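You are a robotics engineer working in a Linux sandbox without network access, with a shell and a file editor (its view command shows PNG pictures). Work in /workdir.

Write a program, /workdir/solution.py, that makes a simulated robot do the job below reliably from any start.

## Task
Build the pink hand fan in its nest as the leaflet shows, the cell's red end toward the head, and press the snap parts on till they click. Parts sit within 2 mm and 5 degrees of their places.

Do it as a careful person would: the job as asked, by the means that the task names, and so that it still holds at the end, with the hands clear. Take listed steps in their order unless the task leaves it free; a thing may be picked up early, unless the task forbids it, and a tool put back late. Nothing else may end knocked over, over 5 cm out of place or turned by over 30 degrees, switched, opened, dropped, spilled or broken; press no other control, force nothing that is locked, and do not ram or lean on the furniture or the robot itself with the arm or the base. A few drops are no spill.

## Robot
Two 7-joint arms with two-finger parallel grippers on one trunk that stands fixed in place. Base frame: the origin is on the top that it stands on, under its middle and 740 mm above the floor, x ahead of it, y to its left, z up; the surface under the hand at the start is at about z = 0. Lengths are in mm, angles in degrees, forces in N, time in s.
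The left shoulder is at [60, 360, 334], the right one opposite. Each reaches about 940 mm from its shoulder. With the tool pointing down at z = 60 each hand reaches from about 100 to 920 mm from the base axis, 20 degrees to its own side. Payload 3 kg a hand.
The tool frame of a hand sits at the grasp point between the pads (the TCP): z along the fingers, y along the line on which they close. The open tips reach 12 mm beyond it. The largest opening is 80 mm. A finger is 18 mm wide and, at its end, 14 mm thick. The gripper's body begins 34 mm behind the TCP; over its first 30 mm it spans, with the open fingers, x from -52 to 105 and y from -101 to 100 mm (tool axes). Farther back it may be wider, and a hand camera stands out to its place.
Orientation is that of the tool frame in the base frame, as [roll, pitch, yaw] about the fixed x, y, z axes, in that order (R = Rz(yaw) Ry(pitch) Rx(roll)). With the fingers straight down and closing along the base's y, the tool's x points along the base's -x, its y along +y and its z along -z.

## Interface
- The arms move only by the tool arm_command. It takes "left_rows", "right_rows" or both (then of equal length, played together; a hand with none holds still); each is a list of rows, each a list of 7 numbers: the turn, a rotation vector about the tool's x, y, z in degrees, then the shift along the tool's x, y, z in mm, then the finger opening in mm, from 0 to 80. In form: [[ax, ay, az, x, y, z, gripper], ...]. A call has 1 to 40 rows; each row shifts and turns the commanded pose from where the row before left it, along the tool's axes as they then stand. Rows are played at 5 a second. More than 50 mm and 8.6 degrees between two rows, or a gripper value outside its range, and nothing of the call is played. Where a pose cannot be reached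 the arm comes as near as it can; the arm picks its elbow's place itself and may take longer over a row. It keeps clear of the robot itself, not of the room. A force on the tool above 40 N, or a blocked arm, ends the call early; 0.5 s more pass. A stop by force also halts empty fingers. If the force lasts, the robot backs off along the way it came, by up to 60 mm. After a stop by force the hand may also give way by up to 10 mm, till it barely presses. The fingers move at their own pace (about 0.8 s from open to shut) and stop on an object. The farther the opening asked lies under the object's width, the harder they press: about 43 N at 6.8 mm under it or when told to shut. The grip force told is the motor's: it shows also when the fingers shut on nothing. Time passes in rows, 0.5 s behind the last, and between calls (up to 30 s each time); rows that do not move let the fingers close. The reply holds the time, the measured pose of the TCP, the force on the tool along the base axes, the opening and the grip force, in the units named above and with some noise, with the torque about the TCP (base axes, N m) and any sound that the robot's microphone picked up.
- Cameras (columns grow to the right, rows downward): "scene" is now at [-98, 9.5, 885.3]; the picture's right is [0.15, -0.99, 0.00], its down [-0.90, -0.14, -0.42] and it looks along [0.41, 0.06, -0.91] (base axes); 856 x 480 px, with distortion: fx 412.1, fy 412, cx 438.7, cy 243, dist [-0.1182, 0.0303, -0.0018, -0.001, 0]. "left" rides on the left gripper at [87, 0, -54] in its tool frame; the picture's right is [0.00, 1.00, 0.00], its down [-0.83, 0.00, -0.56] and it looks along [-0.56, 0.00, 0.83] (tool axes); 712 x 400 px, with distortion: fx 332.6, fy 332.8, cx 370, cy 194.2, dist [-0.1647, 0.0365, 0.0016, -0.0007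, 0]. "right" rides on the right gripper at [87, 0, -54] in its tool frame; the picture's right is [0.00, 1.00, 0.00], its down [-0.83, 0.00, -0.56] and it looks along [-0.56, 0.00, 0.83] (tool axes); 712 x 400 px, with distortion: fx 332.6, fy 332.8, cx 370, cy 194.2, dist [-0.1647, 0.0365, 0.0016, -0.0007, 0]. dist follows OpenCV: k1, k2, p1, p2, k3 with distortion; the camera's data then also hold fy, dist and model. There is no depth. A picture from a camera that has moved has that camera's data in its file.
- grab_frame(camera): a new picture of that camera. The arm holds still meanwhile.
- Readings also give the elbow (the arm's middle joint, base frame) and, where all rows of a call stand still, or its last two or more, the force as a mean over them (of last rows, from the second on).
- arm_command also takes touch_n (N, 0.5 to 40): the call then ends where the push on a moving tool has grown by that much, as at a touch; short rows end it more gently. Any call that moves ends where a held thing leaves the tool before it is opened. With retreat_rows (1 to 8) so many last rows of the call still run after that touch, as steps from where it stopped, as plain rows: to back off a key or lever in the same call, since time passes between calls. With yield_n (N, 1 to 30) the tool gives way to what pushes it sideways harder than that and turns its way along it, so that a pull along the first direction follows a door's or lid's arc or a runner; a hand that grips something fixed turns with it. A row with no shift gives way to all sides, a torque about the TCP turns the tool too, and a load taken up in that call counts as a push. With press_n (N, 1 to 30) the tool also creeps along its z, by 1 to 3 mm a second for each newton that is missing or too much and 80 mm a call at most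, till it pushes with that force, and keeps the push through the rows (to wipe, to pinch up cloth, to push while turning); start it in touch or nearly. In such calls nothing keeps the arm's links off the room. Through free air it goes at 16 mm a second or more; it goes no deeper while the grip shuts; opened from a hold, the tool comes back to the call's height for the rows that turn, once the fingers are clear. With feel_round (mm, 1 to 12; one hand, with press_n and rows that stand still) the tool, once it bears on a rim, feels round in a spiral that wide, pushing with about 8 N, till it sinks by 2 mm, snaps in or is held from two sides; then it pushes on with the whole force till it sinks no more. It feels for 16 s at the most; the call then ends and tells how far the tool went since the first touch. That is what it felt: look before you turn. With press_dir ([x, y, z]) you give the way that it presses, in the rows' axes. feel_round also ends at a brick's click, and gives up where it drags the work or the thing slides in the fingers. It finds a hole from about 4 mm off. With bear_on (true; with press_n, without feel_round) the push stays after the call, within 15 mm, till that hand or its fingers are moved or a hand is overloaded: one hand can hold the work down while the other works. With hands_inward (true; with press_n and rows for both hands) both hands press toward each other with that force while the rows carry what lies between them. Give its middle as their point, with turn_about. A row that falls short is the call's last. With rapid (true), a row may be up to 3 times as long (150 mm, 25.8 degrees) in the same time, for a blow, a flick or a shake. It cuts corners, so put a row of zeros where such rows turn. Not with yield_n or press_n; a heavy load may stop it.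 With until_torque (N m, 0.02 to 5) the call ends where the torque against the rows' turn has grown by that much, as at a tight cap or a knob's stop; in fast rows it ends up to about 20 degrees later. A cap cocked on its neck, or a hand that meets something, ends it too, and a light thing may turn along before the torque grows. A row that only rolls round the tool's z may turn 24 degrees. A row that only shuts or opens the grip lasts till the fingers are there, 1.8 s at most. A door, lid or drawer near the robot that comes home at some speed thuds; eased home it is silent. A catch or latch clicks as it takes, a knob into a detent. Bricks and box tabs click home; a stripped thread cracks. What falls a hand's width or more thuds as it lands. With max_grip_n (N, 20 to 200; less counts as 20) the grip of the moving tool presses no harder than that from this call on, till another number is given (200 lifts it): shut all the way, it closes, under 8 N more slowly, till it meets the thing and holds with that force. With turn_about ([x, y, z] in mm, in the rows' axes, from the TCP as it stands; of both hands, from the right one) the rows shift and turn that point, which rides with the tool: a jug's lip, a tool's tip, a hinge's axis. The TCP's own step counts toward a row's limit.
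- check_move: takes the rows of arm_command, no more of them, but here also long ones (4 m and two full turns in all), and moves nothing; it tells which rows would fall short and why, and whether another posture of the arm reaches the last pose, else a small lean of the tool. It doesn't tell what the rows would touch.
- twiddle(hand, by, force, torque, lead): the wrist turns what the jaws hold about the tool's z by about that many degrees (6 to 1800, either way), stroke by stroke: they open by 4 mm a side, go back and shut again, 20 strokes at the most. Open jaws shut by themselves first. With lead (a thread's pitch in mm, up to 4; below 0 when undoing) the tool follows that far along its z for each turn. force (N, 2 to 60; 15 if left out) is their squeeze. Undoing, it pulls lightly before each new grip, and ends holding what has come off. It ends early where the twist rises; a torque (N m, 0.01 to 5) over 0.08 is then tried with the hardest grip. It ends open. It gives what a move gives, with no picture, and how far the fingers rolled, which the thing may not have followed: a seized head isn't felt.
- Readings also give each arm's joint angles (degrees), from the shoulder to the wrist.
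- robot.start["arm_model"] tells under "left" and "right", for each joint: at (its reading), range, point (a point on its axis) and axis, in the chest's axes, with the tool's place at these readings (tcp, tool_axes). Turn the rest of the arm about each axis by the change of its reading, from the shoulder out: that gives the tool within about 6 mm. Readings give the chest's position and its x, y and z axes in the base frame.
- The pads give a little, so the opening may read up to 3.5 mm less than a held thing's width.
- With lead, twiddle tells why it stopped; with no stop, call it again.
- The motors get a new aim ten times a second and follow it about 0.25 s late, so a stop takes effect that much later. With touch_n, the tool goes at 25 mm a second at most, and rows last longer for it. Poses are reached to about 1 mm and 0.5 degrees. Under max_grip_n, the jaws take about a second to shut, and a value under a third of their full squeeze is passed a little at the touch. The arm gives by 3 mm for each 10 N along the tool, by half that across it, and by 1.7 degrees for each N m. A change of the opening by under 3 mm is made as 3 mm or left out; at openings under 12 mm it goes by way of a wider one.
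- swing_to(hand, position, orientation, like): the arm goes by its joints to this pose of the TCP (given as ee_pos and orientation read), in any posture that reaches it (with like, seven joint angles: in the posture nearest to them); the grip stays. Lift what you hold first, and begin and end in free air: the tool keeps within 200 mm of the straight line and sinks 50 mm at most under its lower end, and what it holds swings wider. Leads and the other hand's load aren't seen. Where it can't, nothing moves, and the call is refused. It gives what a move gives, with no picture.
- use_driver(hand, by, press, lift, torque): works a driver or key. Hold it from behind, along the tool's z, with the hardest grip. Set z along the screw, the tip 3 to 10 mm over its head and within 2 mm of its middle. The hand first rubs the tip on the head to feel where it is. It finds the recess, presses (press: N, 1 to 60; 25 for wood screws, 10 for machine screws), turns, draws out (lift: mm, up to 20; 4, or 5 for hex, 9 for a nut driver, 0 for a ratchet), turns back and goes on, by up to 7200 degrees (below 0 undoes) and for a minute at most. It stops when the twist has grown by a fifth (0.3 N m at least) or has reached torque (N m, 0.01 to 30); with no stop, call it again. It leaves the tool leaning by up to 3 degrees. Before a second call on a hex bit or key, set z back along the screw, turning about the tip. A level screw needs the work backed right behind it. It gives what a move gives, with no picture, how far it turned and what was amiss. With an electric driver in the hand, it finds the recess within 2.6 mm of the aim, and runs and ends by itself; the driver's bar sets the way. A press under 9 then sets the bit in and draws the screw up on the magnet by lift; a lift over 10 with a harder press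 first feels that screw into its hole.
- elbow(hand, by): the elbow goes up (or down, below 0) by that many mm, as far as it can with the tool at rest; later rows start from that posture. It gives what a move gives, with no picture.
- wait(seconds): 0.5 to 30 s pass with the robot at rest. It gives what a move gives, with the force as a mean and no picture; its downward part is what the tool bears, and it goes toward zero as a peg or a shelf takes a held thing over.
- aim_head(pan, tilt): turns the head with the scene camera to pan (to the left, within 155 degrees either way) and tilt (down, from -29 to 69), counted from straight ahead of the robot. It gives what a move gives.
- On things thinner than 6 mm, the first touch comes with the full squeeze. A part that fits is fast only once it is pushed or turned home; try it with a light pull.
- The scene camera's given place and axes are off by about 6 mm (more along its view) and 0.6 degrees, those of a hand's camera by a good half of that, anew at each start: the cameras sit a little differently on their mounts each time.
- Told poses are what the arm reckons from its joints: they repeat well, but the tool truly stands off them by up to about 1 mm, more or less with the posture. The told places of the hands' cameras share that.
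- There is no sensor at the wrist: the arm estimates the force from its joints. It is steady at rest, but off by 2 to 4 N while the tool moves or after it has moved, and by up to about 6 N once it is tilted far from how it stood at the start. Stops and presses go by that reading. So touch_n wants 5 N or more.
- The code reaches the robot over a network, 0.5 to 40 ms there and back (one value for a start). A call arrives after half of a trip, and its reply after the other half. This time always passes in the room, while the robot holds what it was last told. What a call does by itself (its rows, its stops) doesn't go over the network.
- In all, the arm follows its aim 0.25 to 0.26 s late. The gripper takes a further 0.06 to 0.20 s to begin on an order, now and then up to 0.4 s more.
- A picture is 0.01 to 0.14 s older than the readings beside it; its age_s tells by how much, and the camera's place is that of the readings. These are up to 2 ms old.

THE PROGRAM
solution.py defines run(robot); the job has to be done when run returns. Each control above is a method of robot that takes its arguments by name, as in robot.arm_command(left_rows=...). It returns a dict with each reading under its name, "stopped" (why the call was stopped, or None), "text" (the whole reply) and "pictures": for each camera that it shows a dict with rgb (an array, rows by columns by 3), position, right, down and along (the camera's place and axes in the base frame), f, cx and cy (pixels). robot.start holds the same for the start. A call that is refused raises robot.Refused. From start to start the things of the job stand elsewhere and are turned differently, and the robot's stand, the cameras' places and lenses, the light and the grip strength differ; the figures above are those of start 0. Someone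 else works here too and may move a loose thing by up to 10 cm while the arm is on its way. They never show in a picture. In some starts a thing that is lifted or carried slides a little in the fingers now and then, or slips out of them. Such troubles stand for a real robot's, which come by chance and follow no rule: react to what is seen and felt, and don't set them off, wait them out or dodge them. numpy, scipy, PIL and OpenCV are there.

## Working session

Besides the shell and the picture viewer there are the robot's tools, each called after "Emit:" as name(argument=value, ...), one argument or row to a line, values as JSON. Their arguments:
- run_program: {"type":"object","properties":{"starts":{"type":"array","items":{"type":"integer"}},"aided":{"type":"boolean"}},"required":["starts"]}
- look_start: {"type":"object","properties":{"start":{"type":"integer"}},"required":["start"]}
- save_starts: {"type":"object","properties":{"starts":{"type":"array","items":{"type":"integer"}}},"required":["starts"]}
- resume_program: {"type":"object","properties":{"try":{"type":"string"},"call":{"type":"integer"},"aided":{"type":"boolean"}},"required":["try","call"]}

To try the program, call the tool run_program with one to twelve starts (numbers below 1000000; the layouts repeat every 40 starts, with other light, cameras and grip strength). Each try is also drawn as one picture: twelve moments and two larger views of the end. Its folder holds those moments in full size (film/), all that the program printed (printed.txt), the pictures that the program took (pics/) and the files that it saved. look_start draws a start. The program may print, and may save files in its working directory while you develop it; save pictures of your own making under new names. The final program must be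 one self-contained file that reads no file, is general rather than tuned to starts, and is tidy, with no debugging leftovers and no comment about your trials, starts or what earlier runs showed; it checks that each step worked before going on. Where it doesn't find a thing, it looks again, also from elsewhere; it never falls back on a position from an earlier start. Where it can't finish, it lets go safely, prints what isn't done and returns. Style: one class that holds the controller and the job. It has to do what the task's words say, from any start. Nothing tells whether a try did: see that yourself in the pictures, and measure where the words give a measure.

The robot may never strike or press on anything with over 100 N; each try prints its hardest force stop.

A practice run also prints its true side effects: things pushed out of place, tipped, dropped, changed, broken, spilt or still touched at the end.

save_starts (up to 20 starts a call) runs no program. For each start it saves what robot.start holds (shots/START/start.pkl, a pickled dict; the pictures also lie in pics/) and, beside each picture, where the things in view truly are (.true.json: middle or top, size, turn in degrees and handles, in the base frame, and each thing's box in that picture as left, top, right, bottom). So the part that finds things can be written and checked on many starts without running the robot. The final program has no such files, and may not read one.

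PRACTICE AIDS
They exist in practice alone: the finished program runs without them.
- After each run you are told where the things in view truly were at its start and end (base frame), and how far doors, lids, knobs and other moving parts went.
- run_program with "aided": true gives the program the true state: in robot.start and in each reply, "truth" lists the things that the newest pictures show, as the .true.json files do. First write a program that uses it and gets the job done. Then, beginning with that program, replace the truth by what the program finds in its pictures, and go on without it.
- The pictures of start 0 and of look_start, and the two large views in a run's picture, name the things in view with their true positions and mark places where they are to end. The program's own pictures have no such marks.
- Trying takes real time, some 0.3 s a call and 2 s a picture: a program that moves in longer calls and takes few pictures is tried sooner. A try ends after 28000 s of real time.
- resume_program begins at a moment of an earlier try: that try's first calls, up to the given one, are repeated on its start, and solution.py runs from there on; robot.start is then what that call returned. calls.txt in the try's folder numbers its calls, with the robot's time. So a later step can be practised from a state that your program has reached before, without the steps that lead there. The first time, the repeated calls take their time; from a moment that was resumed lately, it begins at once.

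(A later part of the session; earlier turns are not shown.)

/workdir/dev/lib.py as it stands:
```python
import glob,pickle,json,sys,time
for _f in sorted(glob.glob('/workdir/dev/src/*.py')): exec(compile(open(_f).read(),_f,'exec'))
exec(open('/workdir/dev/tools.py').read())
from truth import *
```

Emit:
run_program(
  starts=[2030,2032,1054,3034,3035,3036,3037,3038,3039,3040,3041,3042],
  aided=true,
)

```text
start 2030: the program ran to its end; ended at 611 s after 471 calls; force stops 0; side effects: none; picture: runs/048_start2030/film.png
truly, at the start (base frame, mm): fan back shell middle [313.0, 295.0, 10.0], turned -90.0 degrees; switch board middle [267.0, -243.0, 10.0], turned -28.0 degrees; motor clamp ring middle [367.0, -191.0, 5.0], turned 55.0 degrees; six-bladed rotor middle [219.0, -269.0, 7.0], turned -67.0 degrees; front guard middle [320.0, 547.0, 16.0], turned 104.0 degrees; guard badge middle [154.0, 39.0, 5.0], turned -160.0 degrees; rechargeable cell middle [453.0, 3.0, 9.0], turned 148.0 degrees; handle shell middle [290.0, 402.0, 9.0], turned -75.0 degrees; push button middle [431.0, -67.0, 5.0], turned -94.0 degrees; hand fan leaflet middle [617.0, 89.0, 133.0], turned -88.0 degrees; cell rest middle [288.0, -35.0, 9.0], turned -90.0 degrees; unfinished fan middle [381.0, -363.0, 34.0], turned -93.0 degrees; unfinished fan middle [466.0, -448.0, 34.0], turned -87.0 degrees
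truly, at the end (base frame, mm): fan back shell middle [354.0, 130.0, 20.0], turned -90.0 degrees; switch board middle [341.0, 131.0, 34.0], turned -90.0 degrees; six-bladed rotor middle [414.0, 130.0, 37.0], turned -33.0 degrees; front guard middle [414.0, 130.0, 40.0], turned 32.0 degrees; guard badge middle [414.0, 130.0, 53.0], turned 3.0 degrees; rechargeable cell middle [288.0, 130.0, 24.0], turned 90.0 degrees; handle shell middle [305.0, 130.0, 29.0], turned -90.0 degrees; push button middle [345.0, 131.0, 43.0], turned -73.0 degrees
The fan is built.
real 976 cpu 85

start 2032: the program ran to its end; ended at 766 s after 590 calls; force stops 1, the hardest at 40 N; side effects: none; picture: runs/048_start2032/film.png
truly, at the start (base frame, mm): fan back shell middle [364.0, 175.0, 10.0], turned -174.0 degrees; small fan motor middle [259.0, 164.0, 13.0], turned -64.0 degrees; switch board middle [323.0, -295.0, 10.0], turned 0.0 degrees; motor clamp ring middle [12.0, -80.0, 5.0], turned -75.0 degrees; six-bladed rotor middle [381.0, -409.0, 7.0], turned 151.0 degrees; front guard middle [372.0, 383.0, 16.0], turned 127.0 degrees; guard badge middle [397.0, -130.0, 5.0], turned -131.0 degrees; rechargeable cell middle [266.0, -370.0, 9.0], turned -106.0 degrees; handle shell middle [232.0, 328.0, 9.0], turned -154.0 degrees; push button middle [245.0, -297.0, 5.0], turned 176.0 degrees; hand fan leaflet middle [550.0, 39.0, 133.0], turned -91.0 degrees; unfinished fan middle [331.0, -513.0, 34.0], turned -93.0 degrees; unfinished fan middle [416.0, -597.0, 34.0], turned -87.0 degrees; unfinished fan middle [416.0, -678.0, 34.0], turned -92.0 degrees
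truly, at the end (base frame, mm): fan back shell middle [304.0, -21.0, 20.0], turned -90.0 degrees; motor clamp ring middle [364.0, -21.0, 24.0], turned 165.0 degrees; six-bladed rotor middle [363.0, -21.0, 37.0], turned -90.0 degrees; front guard middle [364.0, -21.0, 40.0], turned 48.0 degrees; guard badge middle [364.0, -21.0, 53.0], turned -145.0 degrees; handle shell middle [255.0, -21.0, 29.0], turned -90.0 degrees; push button middle [295.0, -21.0, 43.0], turned -165.0 degrees
The fan is built.
real 1141 cpu 118

start 1054: the program ran to its end; ended at 548 s after 450 calls; force stops 0; side effects: none; picture: runs/048_start1054/film.png
truly, at the start (base frame, mm): fan back shell middle [373.0, 150.0, 10.0], turned -90.0 degrees; small fan motor middle [165.0, -224.0, 13.0], turned -13.0 degrees; switch board middle [392.0, -140.0, 20.0], turned 140.0 degrees; motor clamp ring middle [389.0, -141.0, 5.0], turned -117.0 degrees; six-bladed rotor middle [541.0, -281.0, 7.0], turned -175.0 degrees; front guard middle [447.0, 413.0, 16.0], turned -136.0 degrees; guard badge middle [307.0, -354.0, 5.0], turned 10.0 degrees; rechargeable cell middle [304.0, -91.0, 12.0], turned -13.0 degrees; handle shell middle [175.0, 218.0, 9.0], turned -121.0 degrees; push button middle [130.0, -93.0, 5.0], turned -148.0 degrees; hand fan leaflet middle [609.0, 53.0, 133.0], turned -86.0 degrees; unfinished fan middle [381.0, -463.0, 34.0], turned -93.0 degrees; unfinished fan middle [466.0, -547.0, 34.0], turned -87.0 degrees; cell rest middle [292.0, -149.0, 9.0], turned -103.0 degrees; unfinished fan middle [466.0, -628.0, 34.0], turned -92.0 degrees; unfinished fan middle [291.0, -549.0, 34.0], turned -85.0 degrees
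truly, at the end (base frame, mm): fan back shell middle [354.0, 30.0, 20.0], turned -90.0 degrees; motor clamp ring middle [414.0, 30.0, 24.0], turned -137.0 degrees; six-bladed rotor middle [413.0, 30.0, 37.0], turned -149.0 degrees; front guard middle [414.0, 30.0, 40.0], turned -137.0 degrees; guard badge middle [414.0, 30.0, 53.0], turned 110.0 degrees; handle shell middle [305.0, 30.0, 29.0], turned -90.0 degrees; push button middle [346.0, 30.0, 43.0], turned -48.0 degrees
The fan is built.
real 906 cpu 58

start 3034: the program ran to its end; ended at 533 s after 438 calls; force stops 1, the hardest at 40 N; side effects: none; picture: runs/048_start3034/film.png
truly, at the start (base frame, mm): fan back shell middle [349.0, 191.0, 10.0], turned -88.0 degrees; small fan motor middle [486.0, -73.0, 13.0], turned -18.0 degrees; switch board middle [254.0, -203.0, 10.0], turned -115.0 degrees; motor clamp ring middle [193.0, -208.0, 5.0], turned -95.0 degrees; six-bladed rotor middle [236.0, -307.0, 7.0], turned 156.0 degrees; front guard middle [478.0, 345.0, 16.0], turned -69.0 degrees; guard badge middle [163.0, -2.0, 5.0], turned -107.0 degrees; rechargeable cell middle [436.0, 85.0, 19.0], turned 171.0 degrees; handle shell middle [242.0, 359.0, 9.0], turned 60.0 degrees; push button middle [414.0, -367.0, 5.0], turned 18.0 degrees; hand fan leaflet middle [627.0, 30.0, 133.0], turned -90.0 degrees; unfinished fan middle [381.0, -463.0, 34.0], turned -93.0 degrees; cell rest middle [288.0, -135.0, 9.0], turned -90.0 degrees; unfinished fan middle [466.0, -548.0, 34.0], turned -87.0 degrees
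truly, at the end (base frame, mm): fan back shell middle [353.0, 29.0, 20.0], turned -90.0 degrees; six-bladed rotor middle [413.0, 29.0, 37.0], turned -92.0 degrees; front guard middle [413.0, 29.0, 40.0], turned -110.0 degrees; guard badge middle [413.0, 29.0, 53.0], turned -66.0 degrees; rechargeable cell middle [287.0, 29.0, 24.0], turned -90.0 degrees; handle shell middle [305.0, 29.0, 29.0], turned -90.0 degrees; push button middle [346.0, 29.0, 43.0], turned 78.0 degrees
The fan is built.
real 909 cpu 71

start 3035: the program ran to its end; ended at 514 s after 418 calls; force stops 0; side effects: none; picture: runs/048_start3035/film.png
truly, at the start (base frame, mm): fan back shell middle [350.0, 201.0, 10.0], turned -99.0 degrees; small fan motor middle [353.0, -401.0, 13.0], turned -113.0 degrees; switch board middle [201.0, -73.0, 10.0], turned 159.0 degrees; motor clamp ring middle [168.0, -136.0, 5.0], turned -37.0 degrees; six-bladed rotor middle [439.0, -252.0, 7.0], turned -67.0 degrees; front guard middle [328.0, 412.0, 16.0], turned -16.0 degrees; guard badge middle [349.0, -337.0, 5.0], turned 83.0 degrees; rechargeable cell middle [404.0, -210.0, 9.0], turned 169.0 degrees; handle shell middle [144.0, 154.0, 9.0], turned -144.0 degrees; push button middle [183.0, 30.0, 5.0], turned -44.0 degrees; hand fan leaflet middle [593.0, 39.0, 133.0], turned -89.0 degrees; unfinished fan middle [381.0, -463.0, 34.0], turned -93.0 degrees; unfinished fan middle [466.0, -548.0, 34.0], turned -87.0 degrees; cell rest middle [303.0, -136.0, 9.0], turned -91.0 degrees; unfinished fan middle [291.0, -549.0, 34.0], turned -85.0 degrees; unfinished fan middle [466.0, -628.0, 34.0], turned -92.0 degrees
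truly, at the end (base frame, mm): fan back shell middle [354.0, 30.0, 20.0], turned -90.0 degrees; switch board middle [342.0, 30.0, 34.0], turned -90.0 degrees; six-bladed rotor middle [414.0, 30.0, 37.0], turned -29.0 degrees; front guard middle [414.0, 30.0, 40.0], turned 44.0 degrees; guard badge middle [414.0, 30.0, 53.0], turned 123.0 degrees; rechargeable cell middle [288.0, 30.0, 24.0], turned -90.0 degrees; handle shell middle [305.0, 30.0, 29.0], turned -90.0 degrees; push button middle [346.0, 30.0, 43.0], turned 116.0 degrees
The fan is built.
real 843 cpu 65

start 3036: the program ran to its end; ended at 578 s after 447 calls; force stops 0; side effects: none; picture: runs/048_start3036/film.png
truly, at the start (base frame, mm): fan back shell middle [358.0, 110.0, 10.0], turned -86.0 degrees; small fan motor middle [214.0, -374.0, 13.0], turned -65.0 degrees; switch board middle [199.0, 17.0, 10.0], turned -47.0 degrees; motor clamp ring middle [199.0, -253.0, 5.0], turned -32.0 degrees; six-bladed rotor middle [345.0, -397.0, 7.0], turned 35.0 degrees; front guard middle [457.0, 241.0, 16.0], turned 92.0 degrees; guard badge middle [157.0, -85.0, 5.0], turned 171.0 degrees; rechargeable cell middle [108.0, -136.0, 9.0], turned -176.0 degrees; handle shell middle [314.0, 274.0, 9.0], turned -144.0 degrees; push button middle [403.0, -191.0, 5.0], turned -97.0 degrees; hand fan leaflet middle [615.0, -77.0, 133.0], turned -90.0 degrees; cell rest middle [288.0, -185.0, 9.0], turned -90.0 degrees; unfinished fan middle [381.0, -513.0, 34.0], turned -93.0 degrees; unfinished fan middle [466.0, -598.0, 34.0], turned -87.0 degrees
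truly, at the end (base frame, mm): fan back shell middle [353.0, -20.0, 20.0], turned -90.0 degrees; six-bladed rotor middle [413.0, -20.0, 37.0], turned -87.0 degrees; front guard middle [413.0, -21.0, 40.0], turned 112.0 degrees; guard badge middle [413.0, -21.0, 53.0], turned 170.0 degrees; rechargeable cell middle [287.0, -20.0, 24.0], turned -90.0 degrees; handle shell middle [305.0, -20.0, 29.0], turned -90.0 degrees; push button middle [346.0, -21.0, 43.0], turned 102.0 degrees
The fan is built.
real 947 cpu 84

start 3037: the program ran to its end; ended at 628 s after 486 calls; force stops 0; side effects: none; picture: runs/048_start3037/film.png
truly, at the start (base frame, mm): fan back shell middle [379.0, 201.0, 10.0], turned -98.0 degrees; small fan motor middle [382.0, -161.0, 13.0], turned -162.0 degrees; switch board middle [382.0, -359.0, 10.0], turned -110.0 degrees; motor clamp ring middle [174.0, -332.0, 5.0], turned 118.0 degrees; six-bladed rotor middle [558.0, -292.0, 7.0], turned -104.0 degrees; front guard middle [503.0, 417.0, 16.0], turned 38.0 degrees; guard badge middle [463.0, -190.0, 5.0], turned 81.0 degrees; rechargeable cell middle [358.0, -249.0, 9.0], turned -9.0 degrees; handle shell middle [206.0, 297.0, 9.0], turned -177.0 degrees; push button middle [436.0, -102.0, 5.0], turned -142.0 degrees; hand fan leaflet middle [620.0, 24.0, 133.0], turned -90.0 degrees; unfinished fan middle [381.0, -463.0, 34.0], turned -93.0 degrees; cell rest middle [288.0, -135.0, 9.0], turned -90.0 degrees; unfinished fan middle [466.0, -547.0, 34.0], turned -87.0 degrees; unfinished fan middle [291.0, -549.0, 34.0], turned -85.0 degrees
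truly, at the end (base frame, mm): fan back shell middle [353.0, 30.0, 20.0], turned -90.0 degrees; six-bladed rotor middle [413.0, 31.0, 37.0], turned -149.0 degrees; front guard middle [413.0, 30.0, 40.0], turned 38.0 degrees; guard badge middle [413.0, 30.0, 53.0], turned 81.0 degrees; rechargeable cell middle [287.0, 30.0, 24.0], turned -90.0 degrees; handle shell middle [304.0, 30.0, 29.0], turned -90.0 degrees; push button middle [345.0, 30.0, 43.0], turned -102.0 degrees
The fan is built.
real 1020 cpu 82

start 3038: the program ran to its end; ended at 501 s after 406 calls; force stops 0; side effects: none; picture: runs/048_start3038/film.png
truly, at the start (base frame, mm): fan back shell middle [355.0, 163.0, 10.0], turned 103.0 degrees; small fan motor middle [203.0, -199.0, 13.0], turned 156.0 degrees; switch board middle [264.0, -143.0, 10.0], turned -100.0 degrees; motor clamp ring middle [260.0, -328.0, 5.0], turned -120.0 degrees; six-bladed rotor middle [368.0, -355.0, 7.0], turned 131.0 degrees; front guard middle [486.0, 397.0, 16.0], turned 175.0 degrees; guard badge middle [177.0, 103.0, 5.0], turned -90.0 degrees; rechargeable cell middle [411.0, -108.0, 9.0], turned 64.0 degrees; handle shell middle [281.0, 334.0, 9.0], turned 7.0 degrees; push button middle [476.0, -184.0, 5.0], turned 92.0 degrees; hand fan leaflet middle [620.0, 22.0, 133.0], turned -90.0 degrees; cell rest middle [339.0, -145.0, 9.0], turned -74.0 degrees; unfinished fan middle [381.0, -463.0, 34.0], turned -93.0 degrees; unfinished fan middle [466.0, -547.0, 34.0], turned -87.0 degrees
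truly, at the end (base frame, mm): fan back shell middle [354.0, 30.0, 20.0], turned -90.0 degrees; switch board middle [342.0, 30.0, 34.0], turned -90.0 degrees; six-bladed rotor middle [414.0, 30.0, 37.0], turned 149.0 degrees; front guard middle [414.0, 30.0, 40.0], turned 175.0 degrees; guard badge middle [414.0, 30.0, 53.0], turned -170.0 degrees; rechargeable cell middle [288.0, 31.0, 24.0], turned 91.0 degrees; handle shell middle [305.0, 30.0, 29.0], turned -90.0 degrees; push button middle [346.0, 30.0, 43.0], turned 93.0 degrees
The fan is built.
real 848 cpu 66

start 3039: the program ran to its end; ended at 668 s after 524 calls; force stops 0; side effects: none; picture: runs/048_start3039/film.png
truly, at the start (base frame, mm): fan back shell middle [345.0, 166.0, 10.0], turned 61.0 degrees; small fan motor middle [104.0, -165.0, 13.0], turned 103.0 degrees; switch board middle [223.0, -266.0, 10.0], turned 60.0 degrees; motor clamp ring middle [440.0, -322.0, 5.0], turned -118.0 degrees; six-bladed rotor middle [321.0, -325.0, 7.0], turned -176.0 degrees; front guard middle [298.0, 348.0, 16.0], turned -36.0 degrees; guard badge middle [13.0, -206.0, 5.0], turned 162.0 degrees; rechargeable cell middle [345.0, -208.0, 9.0], turned 133.0 degrees; handle shell middle [59.0, 130.0, 9.0], turned 61.0 degrees; push button middle [139.0, 15.0, 5.0], turned 139.0 degrees; hand fan leaflet middle [577.0, -20.0, 133.0], turned -90.0 degrees; unfinished fan middle [331.0, -513.0, 34.0], turned -93.0 degrees; unfinished fan middle [416.0, -597.0, 34.0], turned -87.0 degrees; unfinished fan middle [241.0, -599.0, 34.0], turned -85.0 degrees; unfinished fan middle [416.0, -678.0, 34.0], turned -92.0 degrees; unfinished fan middle [241.0, -672.0, 34.0], turned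 -94.0 degrees
truly, at the end (base frame, mm): fan back shell middle [304.0, -20.0, 20.0], turned -90.0 degrees; switch board middle [292.0, -20.0, 34.0], turned -90.0 degrees; six-bladed rotor middle [364.0, -21.0, 37.0], turned -150.0 degrees; front guard middle [364.0, -21.0, 40.0], turned -136.0 degrees; guard badge middle [364.0, -21.0, 53.0], turned -90.0 degrees; rechargeable cell middle [238.0, -20.0, 24.0], turned -90.0 degrees; handle shell middle [255.0, -20.0, 29.0], turned -90.0 degrees; push button middle [296.0, -20.0, 43.0], turned 140.0 degrees
The fan is built.
real 1054 cpu 101

start 3040: the program ran to its end; ended at 560 s after 446 calls; force stops 0; side effects: none; picture: runs/048_start3040/film.png
truly, at the start (base frame, mm): fan back shell middle [221.0, 248.0, 10.0], turned -90.0 degrees; small fan motor middle [367.0, -139.0, 13.0], turned 31.0 degrees; switch board middle [151.0, 32.0, 10.0], turned -8.0 degrees; motor clamp ring middle [340.0, -82.0, 5.0], turned 143.0 degrees; six-bladed rotor middle [338.0, -265.0, 7.0], turned 21.0 degrees; front guard middle [406.0, 361.0, 16.0], turned -105.0 degrees; guard badge middle [140.0, -240.0, 5.0], turned 80.0 degrees; rechargeable cell middle [262.0, -23.0, 9.0], turned 106.0 degrees; handle shell middle [277.0, 399.0, 9.0], turned -19.0 degrees; push button middle [208.0, -196.0, 5.0], turned -66.0 degrees; hand fan leaflet middle [560.0, 47.0, 133.0], turned -89.0 degrees; cell rest middle [238.0, -85.0, 9.0], turned -90.0 degrees; unfinished fan middle [331.0, -413.0, 34.0], turned -93.0 degrees
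truly, at the end (base frame, mm): fan back shell middle [304.0, 81.0, 20.0], turned -90.0 degrees; six-bladed rotor middle [364.0, 81.0, 37.0], turned 92.0 degrees; front guard middle [364.0, 81.0, 40.0], turned -145.0 degrees; guard badge middle [364.0, 81.0, 53.0], turned -165.0 degrees; handle shell middle [255.0, 80.0, 29.0], turned -90.0 degrees; push button middle [294.0, 80.0, 42.0], turned -66.0 degrees
The fan is built.
real 952 cpu 79

start 3041: the program ran to its end; ended at 785 s after 528 calls; force stops 0; side effects: none; picture: runs/048_start3041/film.png
truly, at the start (base frame, mm): fan back shell middle [292.0, 597.0, 10.0], turned 92.0 degrees; small fan motor middle [201.0, 20.0, 13.0], turned 104.0 degrees; switch board middle [189.0, 495.0, 10.0], turned -96.0 degrees; motor clamp ring middle [413.0, 218.0, 5.0], turned 90.0 degrees; six-bladed rotor middle [386.0, 119.0, 7.0], turned -103.0 degrees; front guard middle [422.0, 842.0, 16.0], turned -20.0 degrees; guard badge middle [58.0, 188.0, 5.0], turned -56.0 degrees; rechargeable cell middle [436.0, 282.0, 9.0], turned 45.0 degrees; handle shell middle [156.0, 733.0, 9.0], turned -35.0 degrees; push button middle [160.0, 157.0, 5.0], turned -120.0 degrees; unfinished fan middle [381.0, -63.0, 34.0], turned -93.0 degrees; unfinished fan middle [466.0, -148.0, 34.0], turned -87.0 degrees; unfinished fan middle [466.0, -228.0, 34.0], turned -92.0 degrees; hand fan leaflet middle [594.0, 402.0, 133.0], turned -89.0 degrees; unfinished fan middle [291.0, -149.0, 34.0], turned -85.0 degrees
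truly, at the end (base frame, mm): fan back shell middle [354.0, 430.0, 20.0], turned -90.0 degrees; motor clamp ring middle [414.0, 430.0, 24.0], turned 130.0 degrees; six-bladed rotor middle [414.0, 429.0, 37.0], turned -91.0 degrees; front guard middle [414.0, 430.0, 40.0], turned -21.0 degrees; guard badge middle [414.0, 430.0, 53.0], turned 168.0 degrees; handle shell middle [305.0, 430.0, 29.0], turned -90.0 degrees; push button middle [346.0, 430.0, 43.0], turned -60.0 degrees
The fan is built.
real 1182 cpu 145

start 3042: the program ran to its end; ended at 548 s after 447 calls; force stops 0; side effects: none; picture: runs/048_start3042/film.png
truly, at the start (base frame, mm): fan back shell middle [349.0, 194.0, 10.0], turned 86.0 degrees; small fan motor middle [406.0, -166.0, 13.0], turned -104.0 degrees; switch board middle [423.0, -291.0, 10.0], turned 19.0 degrees; motor clamp ring middle [465.0, -138.0, 5.0], turned 31.0 degrees; six-bladed rotor middle [242.0, -289.0, 7.0], turned -57.0 degrees; front guard middle [234.0, 328.0, 16.0], turned 68.0 degrees; guard badge middle [174.0, -123.0, 5.0], turned 18.0 degrees; rechargeable cell middle [331.0, -30.0, 19.0], turned 167.0 degrees; handle shell middle [554.0, 366.0, 9.0], turned -55.0 degrees; push button middle [475.0, -237.0, 5.0], turned 84.0 degrees; hand fan leaflet middle [619.0, 21.0, 133.0], turned -91.0 degrees; unfinished fan middle [381.0, -463.0, 34.0], turned -93.0 degrees; unfinished fan middle [466.0, -547.0, 34.0], turned -87.0 degrees; cell rest middle [288.0, -135.0, 9.0], turned -90.0 degrees; unfinished fan middle [291.0, -549.0, 34.0], turned -85.0 degrees; unfinished fan middle [466.0, -628.0, 34.0], turned -92.0 degrees
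truly, at the end (base frame, mm): fan back shell middle [354.0, 29.0, 20.0], turned -90.0 degrees; six-bladed rotor middle [413.0, 29.0, 37.0], turned 34.0 degrees; front guard middle [414.0, 29.0, 40.0], turned -92.0 degrees; guard badge middle [414.0, 29.0, 53.0], turned 98.0 degrees; rechargeable cell middle [288.0, 29.0, 24.0], turned -90.0 degrees; handle shell middle [305.0, 29.0, 29.0], turned -90.0 degrees; push button middle [346.0, 29.0, 43.0], turned 102.0 degrees
The fan is built.
real 900 cpu 62
```

```bash
cd /workdir; cat dev/sm; dev/sm 048 | cut -c1-170; cd dev; python t_stem.py 048
```

```text
#!/bin/bash
# sm RUN: notable lines of each start
for f in /workdir/runs/$1_start*/log.txt; do echo "## $(basename $(dirname $f))"; grep -E "STOP|REFUSED|None [0-9]|unsure|search ->|False|FEEL|HEARD|^Stopped|Trace|Error" $f | grep -vE "^ press False|handy|^  swing|move aside" | sed -E 's/\((left|right) hand\)//; s/; the commanded.*//; s/\(the readings.*//; s/\] \[.*it found no.*/]/' | cut -c1-110 | uniq | head -${2:-10}; done
## 048_start1054
## 048_start2030
  route left [120. 563. 128.] None 0 0.3
 search -> True
 take False 123 39.3 0.0
  STOP 320 arm_command stopped in row 3 : the held thing left the tool
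 take False 322 0.0 26.6
## 048_start2032
  STOP 57 arm_command stopped in row 10 : the force on the tool passed its limit at 40 N 
  route left [  -8. -116.   52.] None 0 0.7
  route left [ -10. -120.   48.] None 0 0.7
  route right [  -8. -116.   52.] None 0 1.5
  route right [ -10. -120.   48.] None 0 0.5
 grip clamp ring None 2.1
 take False 181 48.5 0.0
 take False 194 48.6 0.1
  REFUSED swing_to right [ 379. -409.   71.]
  STOP 255 swing_to stopped : the held thing left the tool
## 048_start3034
  STOP 192 arm_command stopped in row 1 : the force on the tool passed its limit at 40 N 
  REFUSED swing_to left [398. -35. 150.]
  HEARD snap 405
## 048_start3035
  REFUSED swing_to left [393. 126. 145.]
  REFUSED swing_to left [434. 232. 111.]
## 048_start3036
 search -> True
 take False 125 38.6 0.0
  REFUSED swing_to right [413. -20.  82.]
  REFUSED swing_to right [ 397. -114.   93.]
## 048_start3037
 take False 126 49.4 0.1
## 048_start3038
  HEARD snap 375
## 048_start3039
  REFUSED swing_to left [  19. -195.   63.]
  REFUSED swing_to left [  23. -186.   61.]
  STOP 264 arm_command stopped in row 5 : the arm was blocked (arm near the robot's body)
 reach False [ 3.27  7.94 17.17] [-0.4  0.2 -1.7] ['handle shell', 'cell rest', 'cell', 'switch board', 'push 
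 take False 267 50.4 0.1
  route left [  25. -180.   59.] None 0 2.8
## 048_start3040
  route right [277. 401.  66.] None 0 2.1
  route right [277. 401.  66.] None 0 2.2
  route left [277. 401.  66.] None 0 1.4
  REFUSED swing_to left [261. 160. 121.]
  REFUSED swing_to left [255.  81.  86.]
  REFUSED swing_to left [300.  49. 138.]
  REFUSED swing_to left [255.  81.  86.]
## 048_start3041
 search -> True
 grip back shell None 0.7
  REFUSED swing_to left [310. 327.  72.]
  REFUSED swing_to left [413. 430.  82.]
  route left [ 67. 178.  63.] None 0 1.5
  route left [ 63. 176.  63.] None 0 1.6
  route left [ 67. 178.  63.] None 0 2.0
  route left [ 59. 175.  63.] None 0 1.2
  REFUSED swing_to left [413. 217.  64.]
  REFUSED swing_to left [474. 243. 184.]
## 048_start3042
  REFUSED swing_to right [232. 329.  87.]
  REFUSED swing_to right [254. 326. 166.]
  REFUSED swing_to right [232. 329.  87.]
  HEARD snap 408
['1054', '2030', '2032', '3034', '3035', '3036', '3037', '3038', '3039', '3040', '3041', '3042']
stem x [-0.5  0.   0.1 -0.3 -0.5 -0.1 -0.4  0.2  0.  -1.2  0.1  0.3] y [ 0.  -0.  -0.4 -0.   0.  -0.1  0.4 -0.7 -0.5 -0.9 -0.1 -0.2]
button x [ 0.2 -0.2 -0.2  0.1  0.2  0.3  0.3 -0.1  0.  -1.3  0.1  0.2] y [-0.7  0.5 -0.  -0.5 -0.4 -0.7 -0.1 -0.5 -0.6 -0.3 -0.1 -0.1]
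```

```bash
cd /workdir; for p in "2032 STOP.57" "3034 STOP.192" "3036 take.False" "3037 take.False" "2030 take.False.123"; do set -- $p; echo "## $1"; grep -B7 -A4 -m1 -E "$2" runs/048_start$1/log.txt | cut -c1-190; done; echo; tail -32 runs/048_start3040/log.txt | cut -c1-200
```

```text
## 2032
 handy? badge [ 397. -131.] 0 None
--- move aside badge {}
 grip badge ('right', 78, 'aside', 45, 20, 0, '', '', '', [33, 12, 1, 154, -1, 14, 15]) 0.2
 fit badge [ 397.32 -130.36    0.  ] 0 tilt 0 0.8 59
 grip badge ('right', 43, 'aside', 45, 20, 0, '', '', '', [33, 12, 1, 154, -1, 14, 15]) 0.1
 take True 51 34.2 36.4
 handy? badge [ 413. -221.] 0 ('right', 18, np.True_)
  STOP 57 arm_command stopped in row 10 (right hand): the force on the tool passed its limit at 40 N (the readings are from after the stop); the commanded pose is now the measured one
 lower 0.6 [[0.2, 0.7, 0.1], [0.4, 0.6, -0.6], [-0.1, 0.5, 8.6]] [-0.6 -1.4  0.6] 57
 aside badge True [ 412.85 -220.32    0.  ]
--- move aside cell {'only_if_askew': True}
 grip cell ('right', 124, 'aside', 33, -15, 33, '', '', '', [-11, 7, 4, 161, 6, 45, 3]) 2.6
## 3034
 fit rotor [ 236.72 -307.44    0.  ] 6 tilt 0 0.79 161
 grip rotor ('left', 119, 'direct', 40, -114, 0, '', '', '', [58, 47, 21, 92, -21, 45, -27]) 0.5
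 gripped [ 0.09  0.04 -0.22  0.1 ] ('TRUE', [-0.4, -0.6, 14.2], 0, 0)
 take True 176 24.4 34.3
 slide True [ 0. -0.  0.] [0.67 0.67 0.67 0.67] ('TRUE', [0.2, 0.3, 14.2], 0, 0)
 fan [ 0.06 -0.17  0.16  0.  ] [ 0.08 -0.94 -0.28]
 lower 0.9 [[-0.1, 0.3, -0.4], [-0.1, 0.4, 0.1], [-0.4, 0.1, 3.9]] [ 0.  -0.2  0.7] 184
  STOP 192 arm_command stopped in row 1 (left hand): the force on the tool passed its limit at 40 N (the readings are from after the stop); the commanded pose is now the measured one
 press True 0.6/4 0.6/6 0.5/9 0.5/11 0.4/16 0.2/19 0.2/21 -0.3/2 0.3/-0 [0.22 0.1 ]
 insert True ([414.0, 30.0, 37.0], [30.0, 44.0], -92.0, 0)
===== front guard 195 270.6
 grip front guard ('left', 15, 'direct', 43, 40, 0, '', '', '', [6, 9, -3, 153, 2, 18, 41]) 0.8
## 3036
===== motor 106 164.4
 search motor
survey 108 guard(457,240) rotor(343,-396) badge(157,-84) shell(315,274) rest(287,-184) ring(199,-252) button(401,-190) cell(107,-138) board(189,154)
 search -> True
 grip motor ('right', 598, 'aside', 39, 15, 42, 'drawn', '', '', [10, 9, -6, 163, -8, 50, -3]) 8.4
 fit motor [ 214.5  -374.08   -0.  ] 0 tilt 0 0.9 156
 grip motor ('right', 561, 'aside', 39, 15, 42, 'drawn', '', '', [10, 9, -6, 163, -8, 50, -3]) 7.0
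 take False 125 38.6 0.0
 grip motor ('right', 228, 'direct', 39, 135, 0, '', '', '', [32, 7, -47, 167, -151, -10, 1]) 0.7
 fit motor [ 234.76 -369.06   -0.  ] 0 tilt 0 0.99 155
 grip motor ('right', 215, 'direct', 39, 140, 0, '', '', '', [31, 7, -46, 166, -152, -10, -3]) 0.7
 gripped [ 0.07  0.19 -0.16  0.  ] ('TRUE', [1.3, -0.0, 6.2], 0, 65)
## 3037
===== clamp ring 112 169.1
 grip clamp ring ('right', 678, 'aside', 79, 58, 48, '', '', -19.5, [40, 10, -6, 166, -22, 51, -3]) 3.1
 fit clamp ring [ 174.32 -332.58    0.  ] 0 tilt 0 0.68 82
 fit clamp ring [ 174.32 -332.58    0.  ] 0 tilt 0 0.68 82
 fit clamp ring [ 174.32 -332.58    0.  ] 0 tilt 0 0.68 82
 grip clamp ring ('right', 655, 'aside', 79, 58, 48, '', '', -19.5, [41, 10, -6, 166, -22, 51, -3]) 2.7
 grip clamp ring ('right', 660, 'aside', 79, 48, 48, '', '', -19.5, [35, 10, -6, 165, -17, 52, -3]) 2.5
 take False 126 49.4 0.1
 grip clamp ring ('left', 600, 'aside', 49, -174, 22, '', '', '', [68, 53, 7, 78, 19, 55, -113]) 3.2
 fit clamp ring [ 188.16 -342.84   -0.01] 0 tilt 0 0.89 107
 grip clamp ring ('left', 543, 'aside', 49, -172, 22, '', '', '', [69, 52, 6, 80, 21, 54, -113]) 1.4
 take True 139 32.6 29.2
## 2030
 search motor
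survey 102 guard(319,544) rotor(219,-268) badge(155,40) shell(291,402) rest(289,-34) ring(371,-192) button(431,-66) cell(439,-120) board(271,-240)
  route left [120. 563. 128.] None 0 0.3
 search -> True
 grip motor ('left', 735, 'aside', 39, -53, 48, 'drawn', '', '', [76, 33, 0, 119, 17, 74, 11]) 4.4
 fit motor [ 80.24 -13.36  -0.  ] 0 tilt 0 0.96 164
 grip motor ('left', 696, 'aside', 39, -53, 48, 'drawn', '', '', [76, 33, 0, 120, 17, 74, 11]) 3.7
 take False 123 39.3 0.0
 grip motor ('left', 605, 'aside', 39, 164, 33, '', '', '', [69, 19, 3, 141, 37, 47, -155]) 4.9
 fit motor [ 93.34 -29.43   0.  ] 0 tilt 0 0.65 62
 fit motor [ 93.35 -29.48   0.  ] -53 tilt 0 0.67 64
 grip motor ('left', 562, 'aside', 39, 164, 33, '', '', '', [69, 19, 3, 140, 37, 47, -155]) 4.7

 grip handle shell ('right', 369, 'direct', 49, -109, 0, '', '', '', [55, 76, 44, 47, -46, 70, -163]) 0.2
  route right [277. 401.  66.] None 0 2.2
 grip handle shell ('left', 378, 'direct', 49, 71, 0, '', '', '', [-50, 13, 53, 162, 133, -15, -61]) 0.1
  route left [277. 401.  66.] None 0 1.4
 grip handle shell ('left', 420, 'direct', 49, -109, 0, '', '', '', [28, 13, -53, 162, -134, -15, 1]) 0.1
 fit handle shell [276.81 398.94   0.01] 71 tilt 0 0.86 77
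 grip handle shell ('left', 344, 'direct', 49, -109, 0, '', '', '', [29, 13, -54, 162, -133, -15, 1]) 0.1
 gripped [ 0.18  0.14 -0.22  0.03] ('TRUE', [-0.5, 0.5, 7.4], 0, 0)
 take True 360 33.3 42.9
  REFUSED swing_to left [261. 160. 121.] [31, 13, -56, 162, -130, -15, -2] [-67, -19, 102, 151, -141, -29, 19] it found no way there; nothing
  REFUSED swing_to left [255.  81.  86.] [-65, -21, 99, 151, -136, -30, 14] [-36, 15, 78, 163, -48, 20, -91] it found no way there; nothing
  REFUSED swing_to left [300.  49. 138.] [-65, -21, 99, 151, -136, -30, 14] [-50, -3, 89, 157, -92, -5, -38] it found no way there; nothing
  REFUSED swing_to left [255.  81.  86.] [-47, -2, 85, 158, -91, -4, -40] [-36, 15, 78, 163, -48, 20, -91] it found no way there; nothing
 slide True [ 0.  0. -0.] [0.46 0.46 0.46 0.46] ('TRUE', [0.2, -0.3, 7.2], 0, 0)
 fan [-0.   -0.42  0.27 -0.03] [ 0.    0.52 -0.12]
 lower 1.2 [[0.1, 0.3, 0.1], [0.6, 0.3, 0.4], [0.4, 0.3, 1.2]] [0.3 1.1 3.6] 373
 lower 1.3 [[-0.3, -0.0, 0.0], [-0.3, -0.3, 0.0], [0.0, -1.1, 2.3]] [0.6 0.5 2.8] 381
 press True 1.3/6 1.2/10 1.0/14 0.2/20 2.5/2 [ 0.12 -0.64]
 insert True ([255.0, 80.0, 29.0], [20.0, 38.0], -90.0, 0)
===== push button 387 521.3
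 grip push button ('left', 156, 'direct', 30, -180, 0, '', '', '', [75, 30, 0, 121, 0, 29, -105]) 1.4
 fit push button [ 207.98 -196.22   -0.  ] 0 tilt 0 1.0 48
 grip push button ('left', 151, 'direct', 30, 180, 0, '', '', '', [75, 30, 0, 121, 0, 29, -105]) 1.5
 gripped [0.01 0.08 0.09 0.  ] ('TRUE', [0.3, 0.6, 9.1], 0, 24)
 take True 400 13.7 42.9
 slide True [ 0. -0.  0.] [0.43 0.43 0.43 0.43] ('TRUE', [0.3, 0.4, 9.7], 0, 24)
 fan [0.24 0.06 0.14 0.  ] [0. 0. 0.]
 lower 1.0 [[0.2, -0.6, -0.0], [-0.0, -0.2, 0.2], [-0.5, -0.0, 4.0]] [0.1 1.3 5.2] 409
 press True 0.9/7 -0.1/9 0.4/3 [-0.73  0.49]
 insert True ([294.0, 80.0, 42.0], [38.0, 47.0], -66.0, 1)
The fan is built.
real 952 cpu 79
```

```bash
cd /workdir; grep -A14 "===== switch board" runs/048_start3040/log.txt | cut -c1-200; grep " insert True" runs/048_start3040/log.txt; cat dev/t_stem.py; cat dev/x_stem.py
```

```text
===== switch board 308 409.4
 grip switch board ('right', 25, 'direct', 27, -1, 0, '', '', '', [21, 10, 1, 159, -1, 12, 23]) 0.2
 fit switch board [ 413.76 -219.68    0.  ] 0 tilt 0 1.0 83
 grip switch board ('right', 22, 'direct', 27, 0, 0, '', '', '', [23, 10, -1, 159, 1, 12, 21]) 0.2
 gripped [ 0.06  0.05  0.04 -0.01] ('TRUE', [4.8, -0.6, 5.7], 1, 0)
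 take True 322 10.9 42.8
 slide True [ 0.  0. -0.] [0.84 0.84 0.84 0.84] ('TRUE', [3.7, -0.2, 5.9], 1, 0)
 fan [-0.15  0.02  0.26 -0.05] [0.61 0.69 0.22]
 lower -0.2 [[0.1, 0.6, 0.2], [0.4, 0.2, -0.3], [0.5, 0.5, -0.2]] [-0.7  0.9  2.2] 331
 insert True ([291.0, 80.0, 34.0], [24.0, 44.0], -90.0, 0)
===== handle shell 333 440.3
 grip handle shell ('right', 618, 'aside', 49, 71, 10, '', '', '', [71, 54, 0, 74, 13, 52, -7]) 2.3
 fit handle shell [276.36 400.95   0.  ] 71 tilt 0 0.82 74
 grip handle shell ('right', 563, 'aside', 49, 71, 10, '', '', '', [70, 59, 2, 65, 10, 56, -5]) 4.2
 fit handle shell [276.58 401.14   0.01] 71 tilt 0 0.84 76
 insert True ([303.0, 81.0, 20.0], [10.0, 30.0], -90.0, 0)
 insert True ([363.0, 81.0, 25.0], [13.0, 38.0], 52.0, 0)
 insert True ([364.0, 81.0, 24.0], [19.0, 29.0], 163.0, 0)
 insert True ([364.0, 81.0, 37.0], [30.0, 44.0], 91.0, 0)
 insert True ([364.0, 81.0, 40.0], [24.0, 56.0], -145.0, 0)
 insert True ([364.0, 81.0, 53.0], [48.0, 58.0], -165.0, 0)
 insert True ([238.0, 80.0, 24.0], [12.0, 36.0], 91.0, 150)
 insert True ([291.0, 80.0, 34.0], [24.0, 44.0], -90.0, 0)
 insert True ([255.0, 80.0, 29.0], [20.0, 38.0], -90.0, 0)
 insert True ([294.0, 80.0, 42.0], [38.0, 47.0], -66.0, 1)
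"""t_stem.py RUNS: offset of the switch's stem (after the cover) and of the button (at the end) from their places"""
from lib import *
import re,multiprocessing as mp
STEM=[prism(circle(3),29.5,32.8,'light','top sides')]
def one(f):
    log=open(f.replace('shots.pkl','log.txt')).read()
    if 'The fan is built' not in log: return
    S=[SimpleNamespace(**s) for s in pickle.load(open(f,'rb'))]; out=[]
    for tag,model in (('over push button',posed(shift(-68),STEM)),('final',posed(PARTS['push button'].seat,MODELS['push button']))):
        L=[s for s in S if s.tag==tag]
        if not L: out.append(np.zeros(2)); continue
        v=L[-1]; v.rgb=v.rgb.astype('f4'); b=FanBuilder.__new__(FanBuilder); b.built=v.built; b.nest_for=v.nest_for; b.fan=v.fan
        if v.held: v.covers=v.covers+posed(inv(v.mount)@v.held['pose'],MODELS[v.held['name']])
        p=b.fit_fan(v)
        cov=fit_pose([v],posed(PARTS['handle shell'].seat,MODELS['handle shell'][:1]),p,[1,1,.02,.01,.01,.5],(4,2.5,2.5))
        st=fit_pose([v],model,cov.pose,[2,2,.02,.01,.01,.01],(6,4,2.5,2.5)); out.append((inv(cov.pose)@st.pose)[:2,3])
    return f.split('/')[3][9:],*out
if __name__=='__main__':
    F=sorted(sum((glob.glob(f'/workdir/runs/{r}_start*/shots.pkl') for r in sys.argv[1:]),[]))
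    R=[r for r in mp.Pool(2).map(one,F,1) if r]; np.set_printoptions(precision=1)
    print([r[0] for r in R])
    for k,n in ((1,'stem'),(2,'button')): print(n,'x',np.array([r[k][0] for r in R]),'y',np.array([r[k][1] for r in R]))
STEM=[prism(circle(3),29.5,32.8,'light','top sides')]
class Dev2(Dev):
    def gauge(s,side,label,model,covered=True):
        s.tag='gauge '+label; v=s.snap(side); built=s.built; s.built=list(PARTS)[:9]; fan=s.fan; p=s.fit_fan(v); s.built=built; s.fan=fan
        cov=fit_pose([v],posed(PARTS['handle shell'].seat,MODELS['handle shell'][:1]),p,[1,1,1,.01,.01,.5],(4,2.5,2.5))
        st=fit_pose([v],model,cov.pose,[2,2,.02,.01,.01,.01],(6,4,2.5,2.5)); t=s.truth['switch board']; u=s.truth['back shell']
        print('  GAUGE',label,(inv(cov.pose)@st.pose)[:2,3].round(1),np.subtract(t['centre'],u['centre'])[:2]+(12,0),t['yaw']-u['yaw'],t['tilt'],t['foot_top_z'])
    def let_go(s,side,slack=9):
        n=s.held and s.held.name; super().let_go(side,slack)
        if n=='handle shell' and s.tag.startswith('over'): s.gauge(side,'released',posed(shift(-68),STEM))
    def insert(s):
        n=s.held.name; side=s.held.side; r=super().insert()
        if r and n=='handle shell': s.set_fingers(side,43); s.gauge(side,'pressed',posed(shift(-68),STEM))
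        if r and n=='push button':
            B=posed(PARTS[n].seat,MODELS[n]); s.set_fingers(side,26); s.gauge(side,'final',B); goal=s.goal; up=s.tool(side)
        return r
Dev=Dev2
```

```bash
cd /workdir; for f in runs/*/; do n=$(cat $f/log.txt $f/printed.txt 2>/dev/null | grep -cE "left the tool|have lost"); s=$(grep -cE "slide (False|True \[ *-?[1-9]|True \[[^]]* -?[1-9]\.)" $f/log.txt 2>/dev/null); echo "${f#runs/} $n ${s:-0}"; done | awk '{split($1,a,"_start"); k=a[2]; sub("/","",k); if (a[1]+0>=22) {t[k]++; l[k]+=($2>0); s[k]+=($3>0)}} END {for (k in t) if (l[k]>0) printf "%s:%d/%d ", k,l[k],t[k]; print ""; n=0; m=0; for (k in t) {n+=t[k]; m+=l[k]}; print m, n}'; grep -A12 -E "SLIP" runs/048_start2030/log.txt runs/048_start2032/log.txt | cut -d: -f2- | cut -c1-150 | sed 's/runs.*log.txt-//' | head -50
```

```text
44:1/1 51:1/1 53:2/2 69:1/1 125:2/3 141:2/2 208:1/1 211:1/2 217:1/2 218:1/1 224:1/1 243:2/2 249:2/2 252:1/2 256:2/2 264:2/2 265:1/1 271:1/1 272:1/1 279:1/1 282:1/1 292:1/1 294:1/1 297:1/1 299:1/1 1009:1/1 1021:3/3 1022:2/3 1053:1/1 1054:1/3 1060:1/1 1064:1/1 1073:1/1 2027:1/1 2028:2/2 2029:1/1 2030:3/3 2032:2/3 
52 234
 SLIP cell [ 438. -121.   50.] 322 40
The fingers have lost the cell.
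 take False 322 0.0 26.6
 grip cell ('left', 100, 'direct', 33, -135, 0, '', '', '', [52, 34, 0, 113, 0, 33, -83]) 0.2
 fit cell [ 448.48 -131.43   -0.  ] -135 tilt 0 0.95 104
 sure cell [ 448.48 -131.43   -0.  ] 40 ([448.0, -132.0, 9.0], 125)
 grip cell ('left', 105, 'direct', 33, -135, 0, '', '', '', [51, 36, 1, 110, -1, 35, -83]) 0.2
 gripped [-0.38  0.1   0.01 -0.04] ('TRUE', [0.5, 0.5, 10.1], 125, 0)
 take True 335 16.5 35.1
  swing left [286. 130.  84.] [ 71.  -1. -26. 170.  -2.  11.  47.] [-8.  0.  8. -0.  1. -0. -1.] None
 slide True [ 0. -0. -0.] [0.46 0.46 0.46 0.46] ('TRUE', [-0.1, -0.3, 10.6], 125, -1)
 fan [-0.02  0.05  0.21  0.  ] [0.77 0.65 0.29]
 lower 5.6 [[0.1, -0.5, 0.5], [-0.2, 0.2, -0.8], [0.1, -0.0, 8.6]] [-1.   0.3 -0.2] 343
--
 SLIP rotor [ 381. -217.   77.] 256 30
The fingers have lost the rotor.
 insert False ([382.0, -223.0, 14.0], [-4.0, 31.0], -180.0, 11)
 grip rotor ('right', 54, 'direct', 40, -15, 0, '', '', '', [23, 6, 1, 164, -1, 10, 39]) 0.4
 fit rotor [ 382.47 -223.87    6.95] 30 tilt 11 0.78 157
 sure rotor [ 382.47 -223.87    6.95] 30 ([382.0, -223.0, 14.0], 11)
 grip rotor ('left', 473, 'aside', 40, -91, 11, '', '', '', [63, 36, -1, 110, -13, 25, -17]) 1.1
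 fit rotor [ 384.1  -222.17    7.04] 30 tilt 11 0.75 152
 sure rotor [ 384.1  -222.17    7.04] 31 ([382.0, -223.0, 14.0], 11)
 grip rotor ('left', 435, 'aside', 40, -91, 11, '', '', '', [63, 36, -1, 110, -13, 25, -17]) 1.0
 take True 275 24.2 37.2
 handy? rotor [ 338. -146.] 90 ('left', 31, np.True_)
 lower 0.2 [[-0.1, -0.1, -0.7], [-0.3, 0.2, -0.4], [-0.2, -0.2, 8.2]] [-0.6 -0.9  0.4] 281
--
 SLIP handle shell [233. 328.  49.] 457 49
The fingers have lost the handle shell.
 take False 457 0.0 24.4
 grip handle shell ('right', 478, 'aside', 49, 116, 0, '', '', '', [71, 43, 2, 97, -2, 40, -41]) 2.2
 fit handle shell [232.98 325.7    0.01] -63 tilt 0 0.86 77
 sure handle shell [232.98 325.7    0.01] 49 ([232.0, 326.0, 9.0], 0)
 grip handle shell ('right', 475, 'aside', 49, 117, 0, '', '', '', [73, 43, 1, 97, -1, 40, -43]) 2.4
 take True 468 33.4 37.0
 handy? handle shell [338. 154.] -90 ('left', 106, np.True_)
 lower -0.1 [[-0.4, -0.2, 0.0], [-0.3, -0.1, -0.6], [-0.2, 0.4, 7.9]] [ 0.9 -1.6  1.5] 474
 aside handle shell True [338.38 154.75 -90.33]
 grip handle shell ('left', 107, 'direct', 49, -90, 0, '', '', '', [34, 6, 2, 165, -1, 9, -53]) 0.2
 fit handle shell [337.76 156.03   0.01] -90 tilt 0 0.6 54
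```

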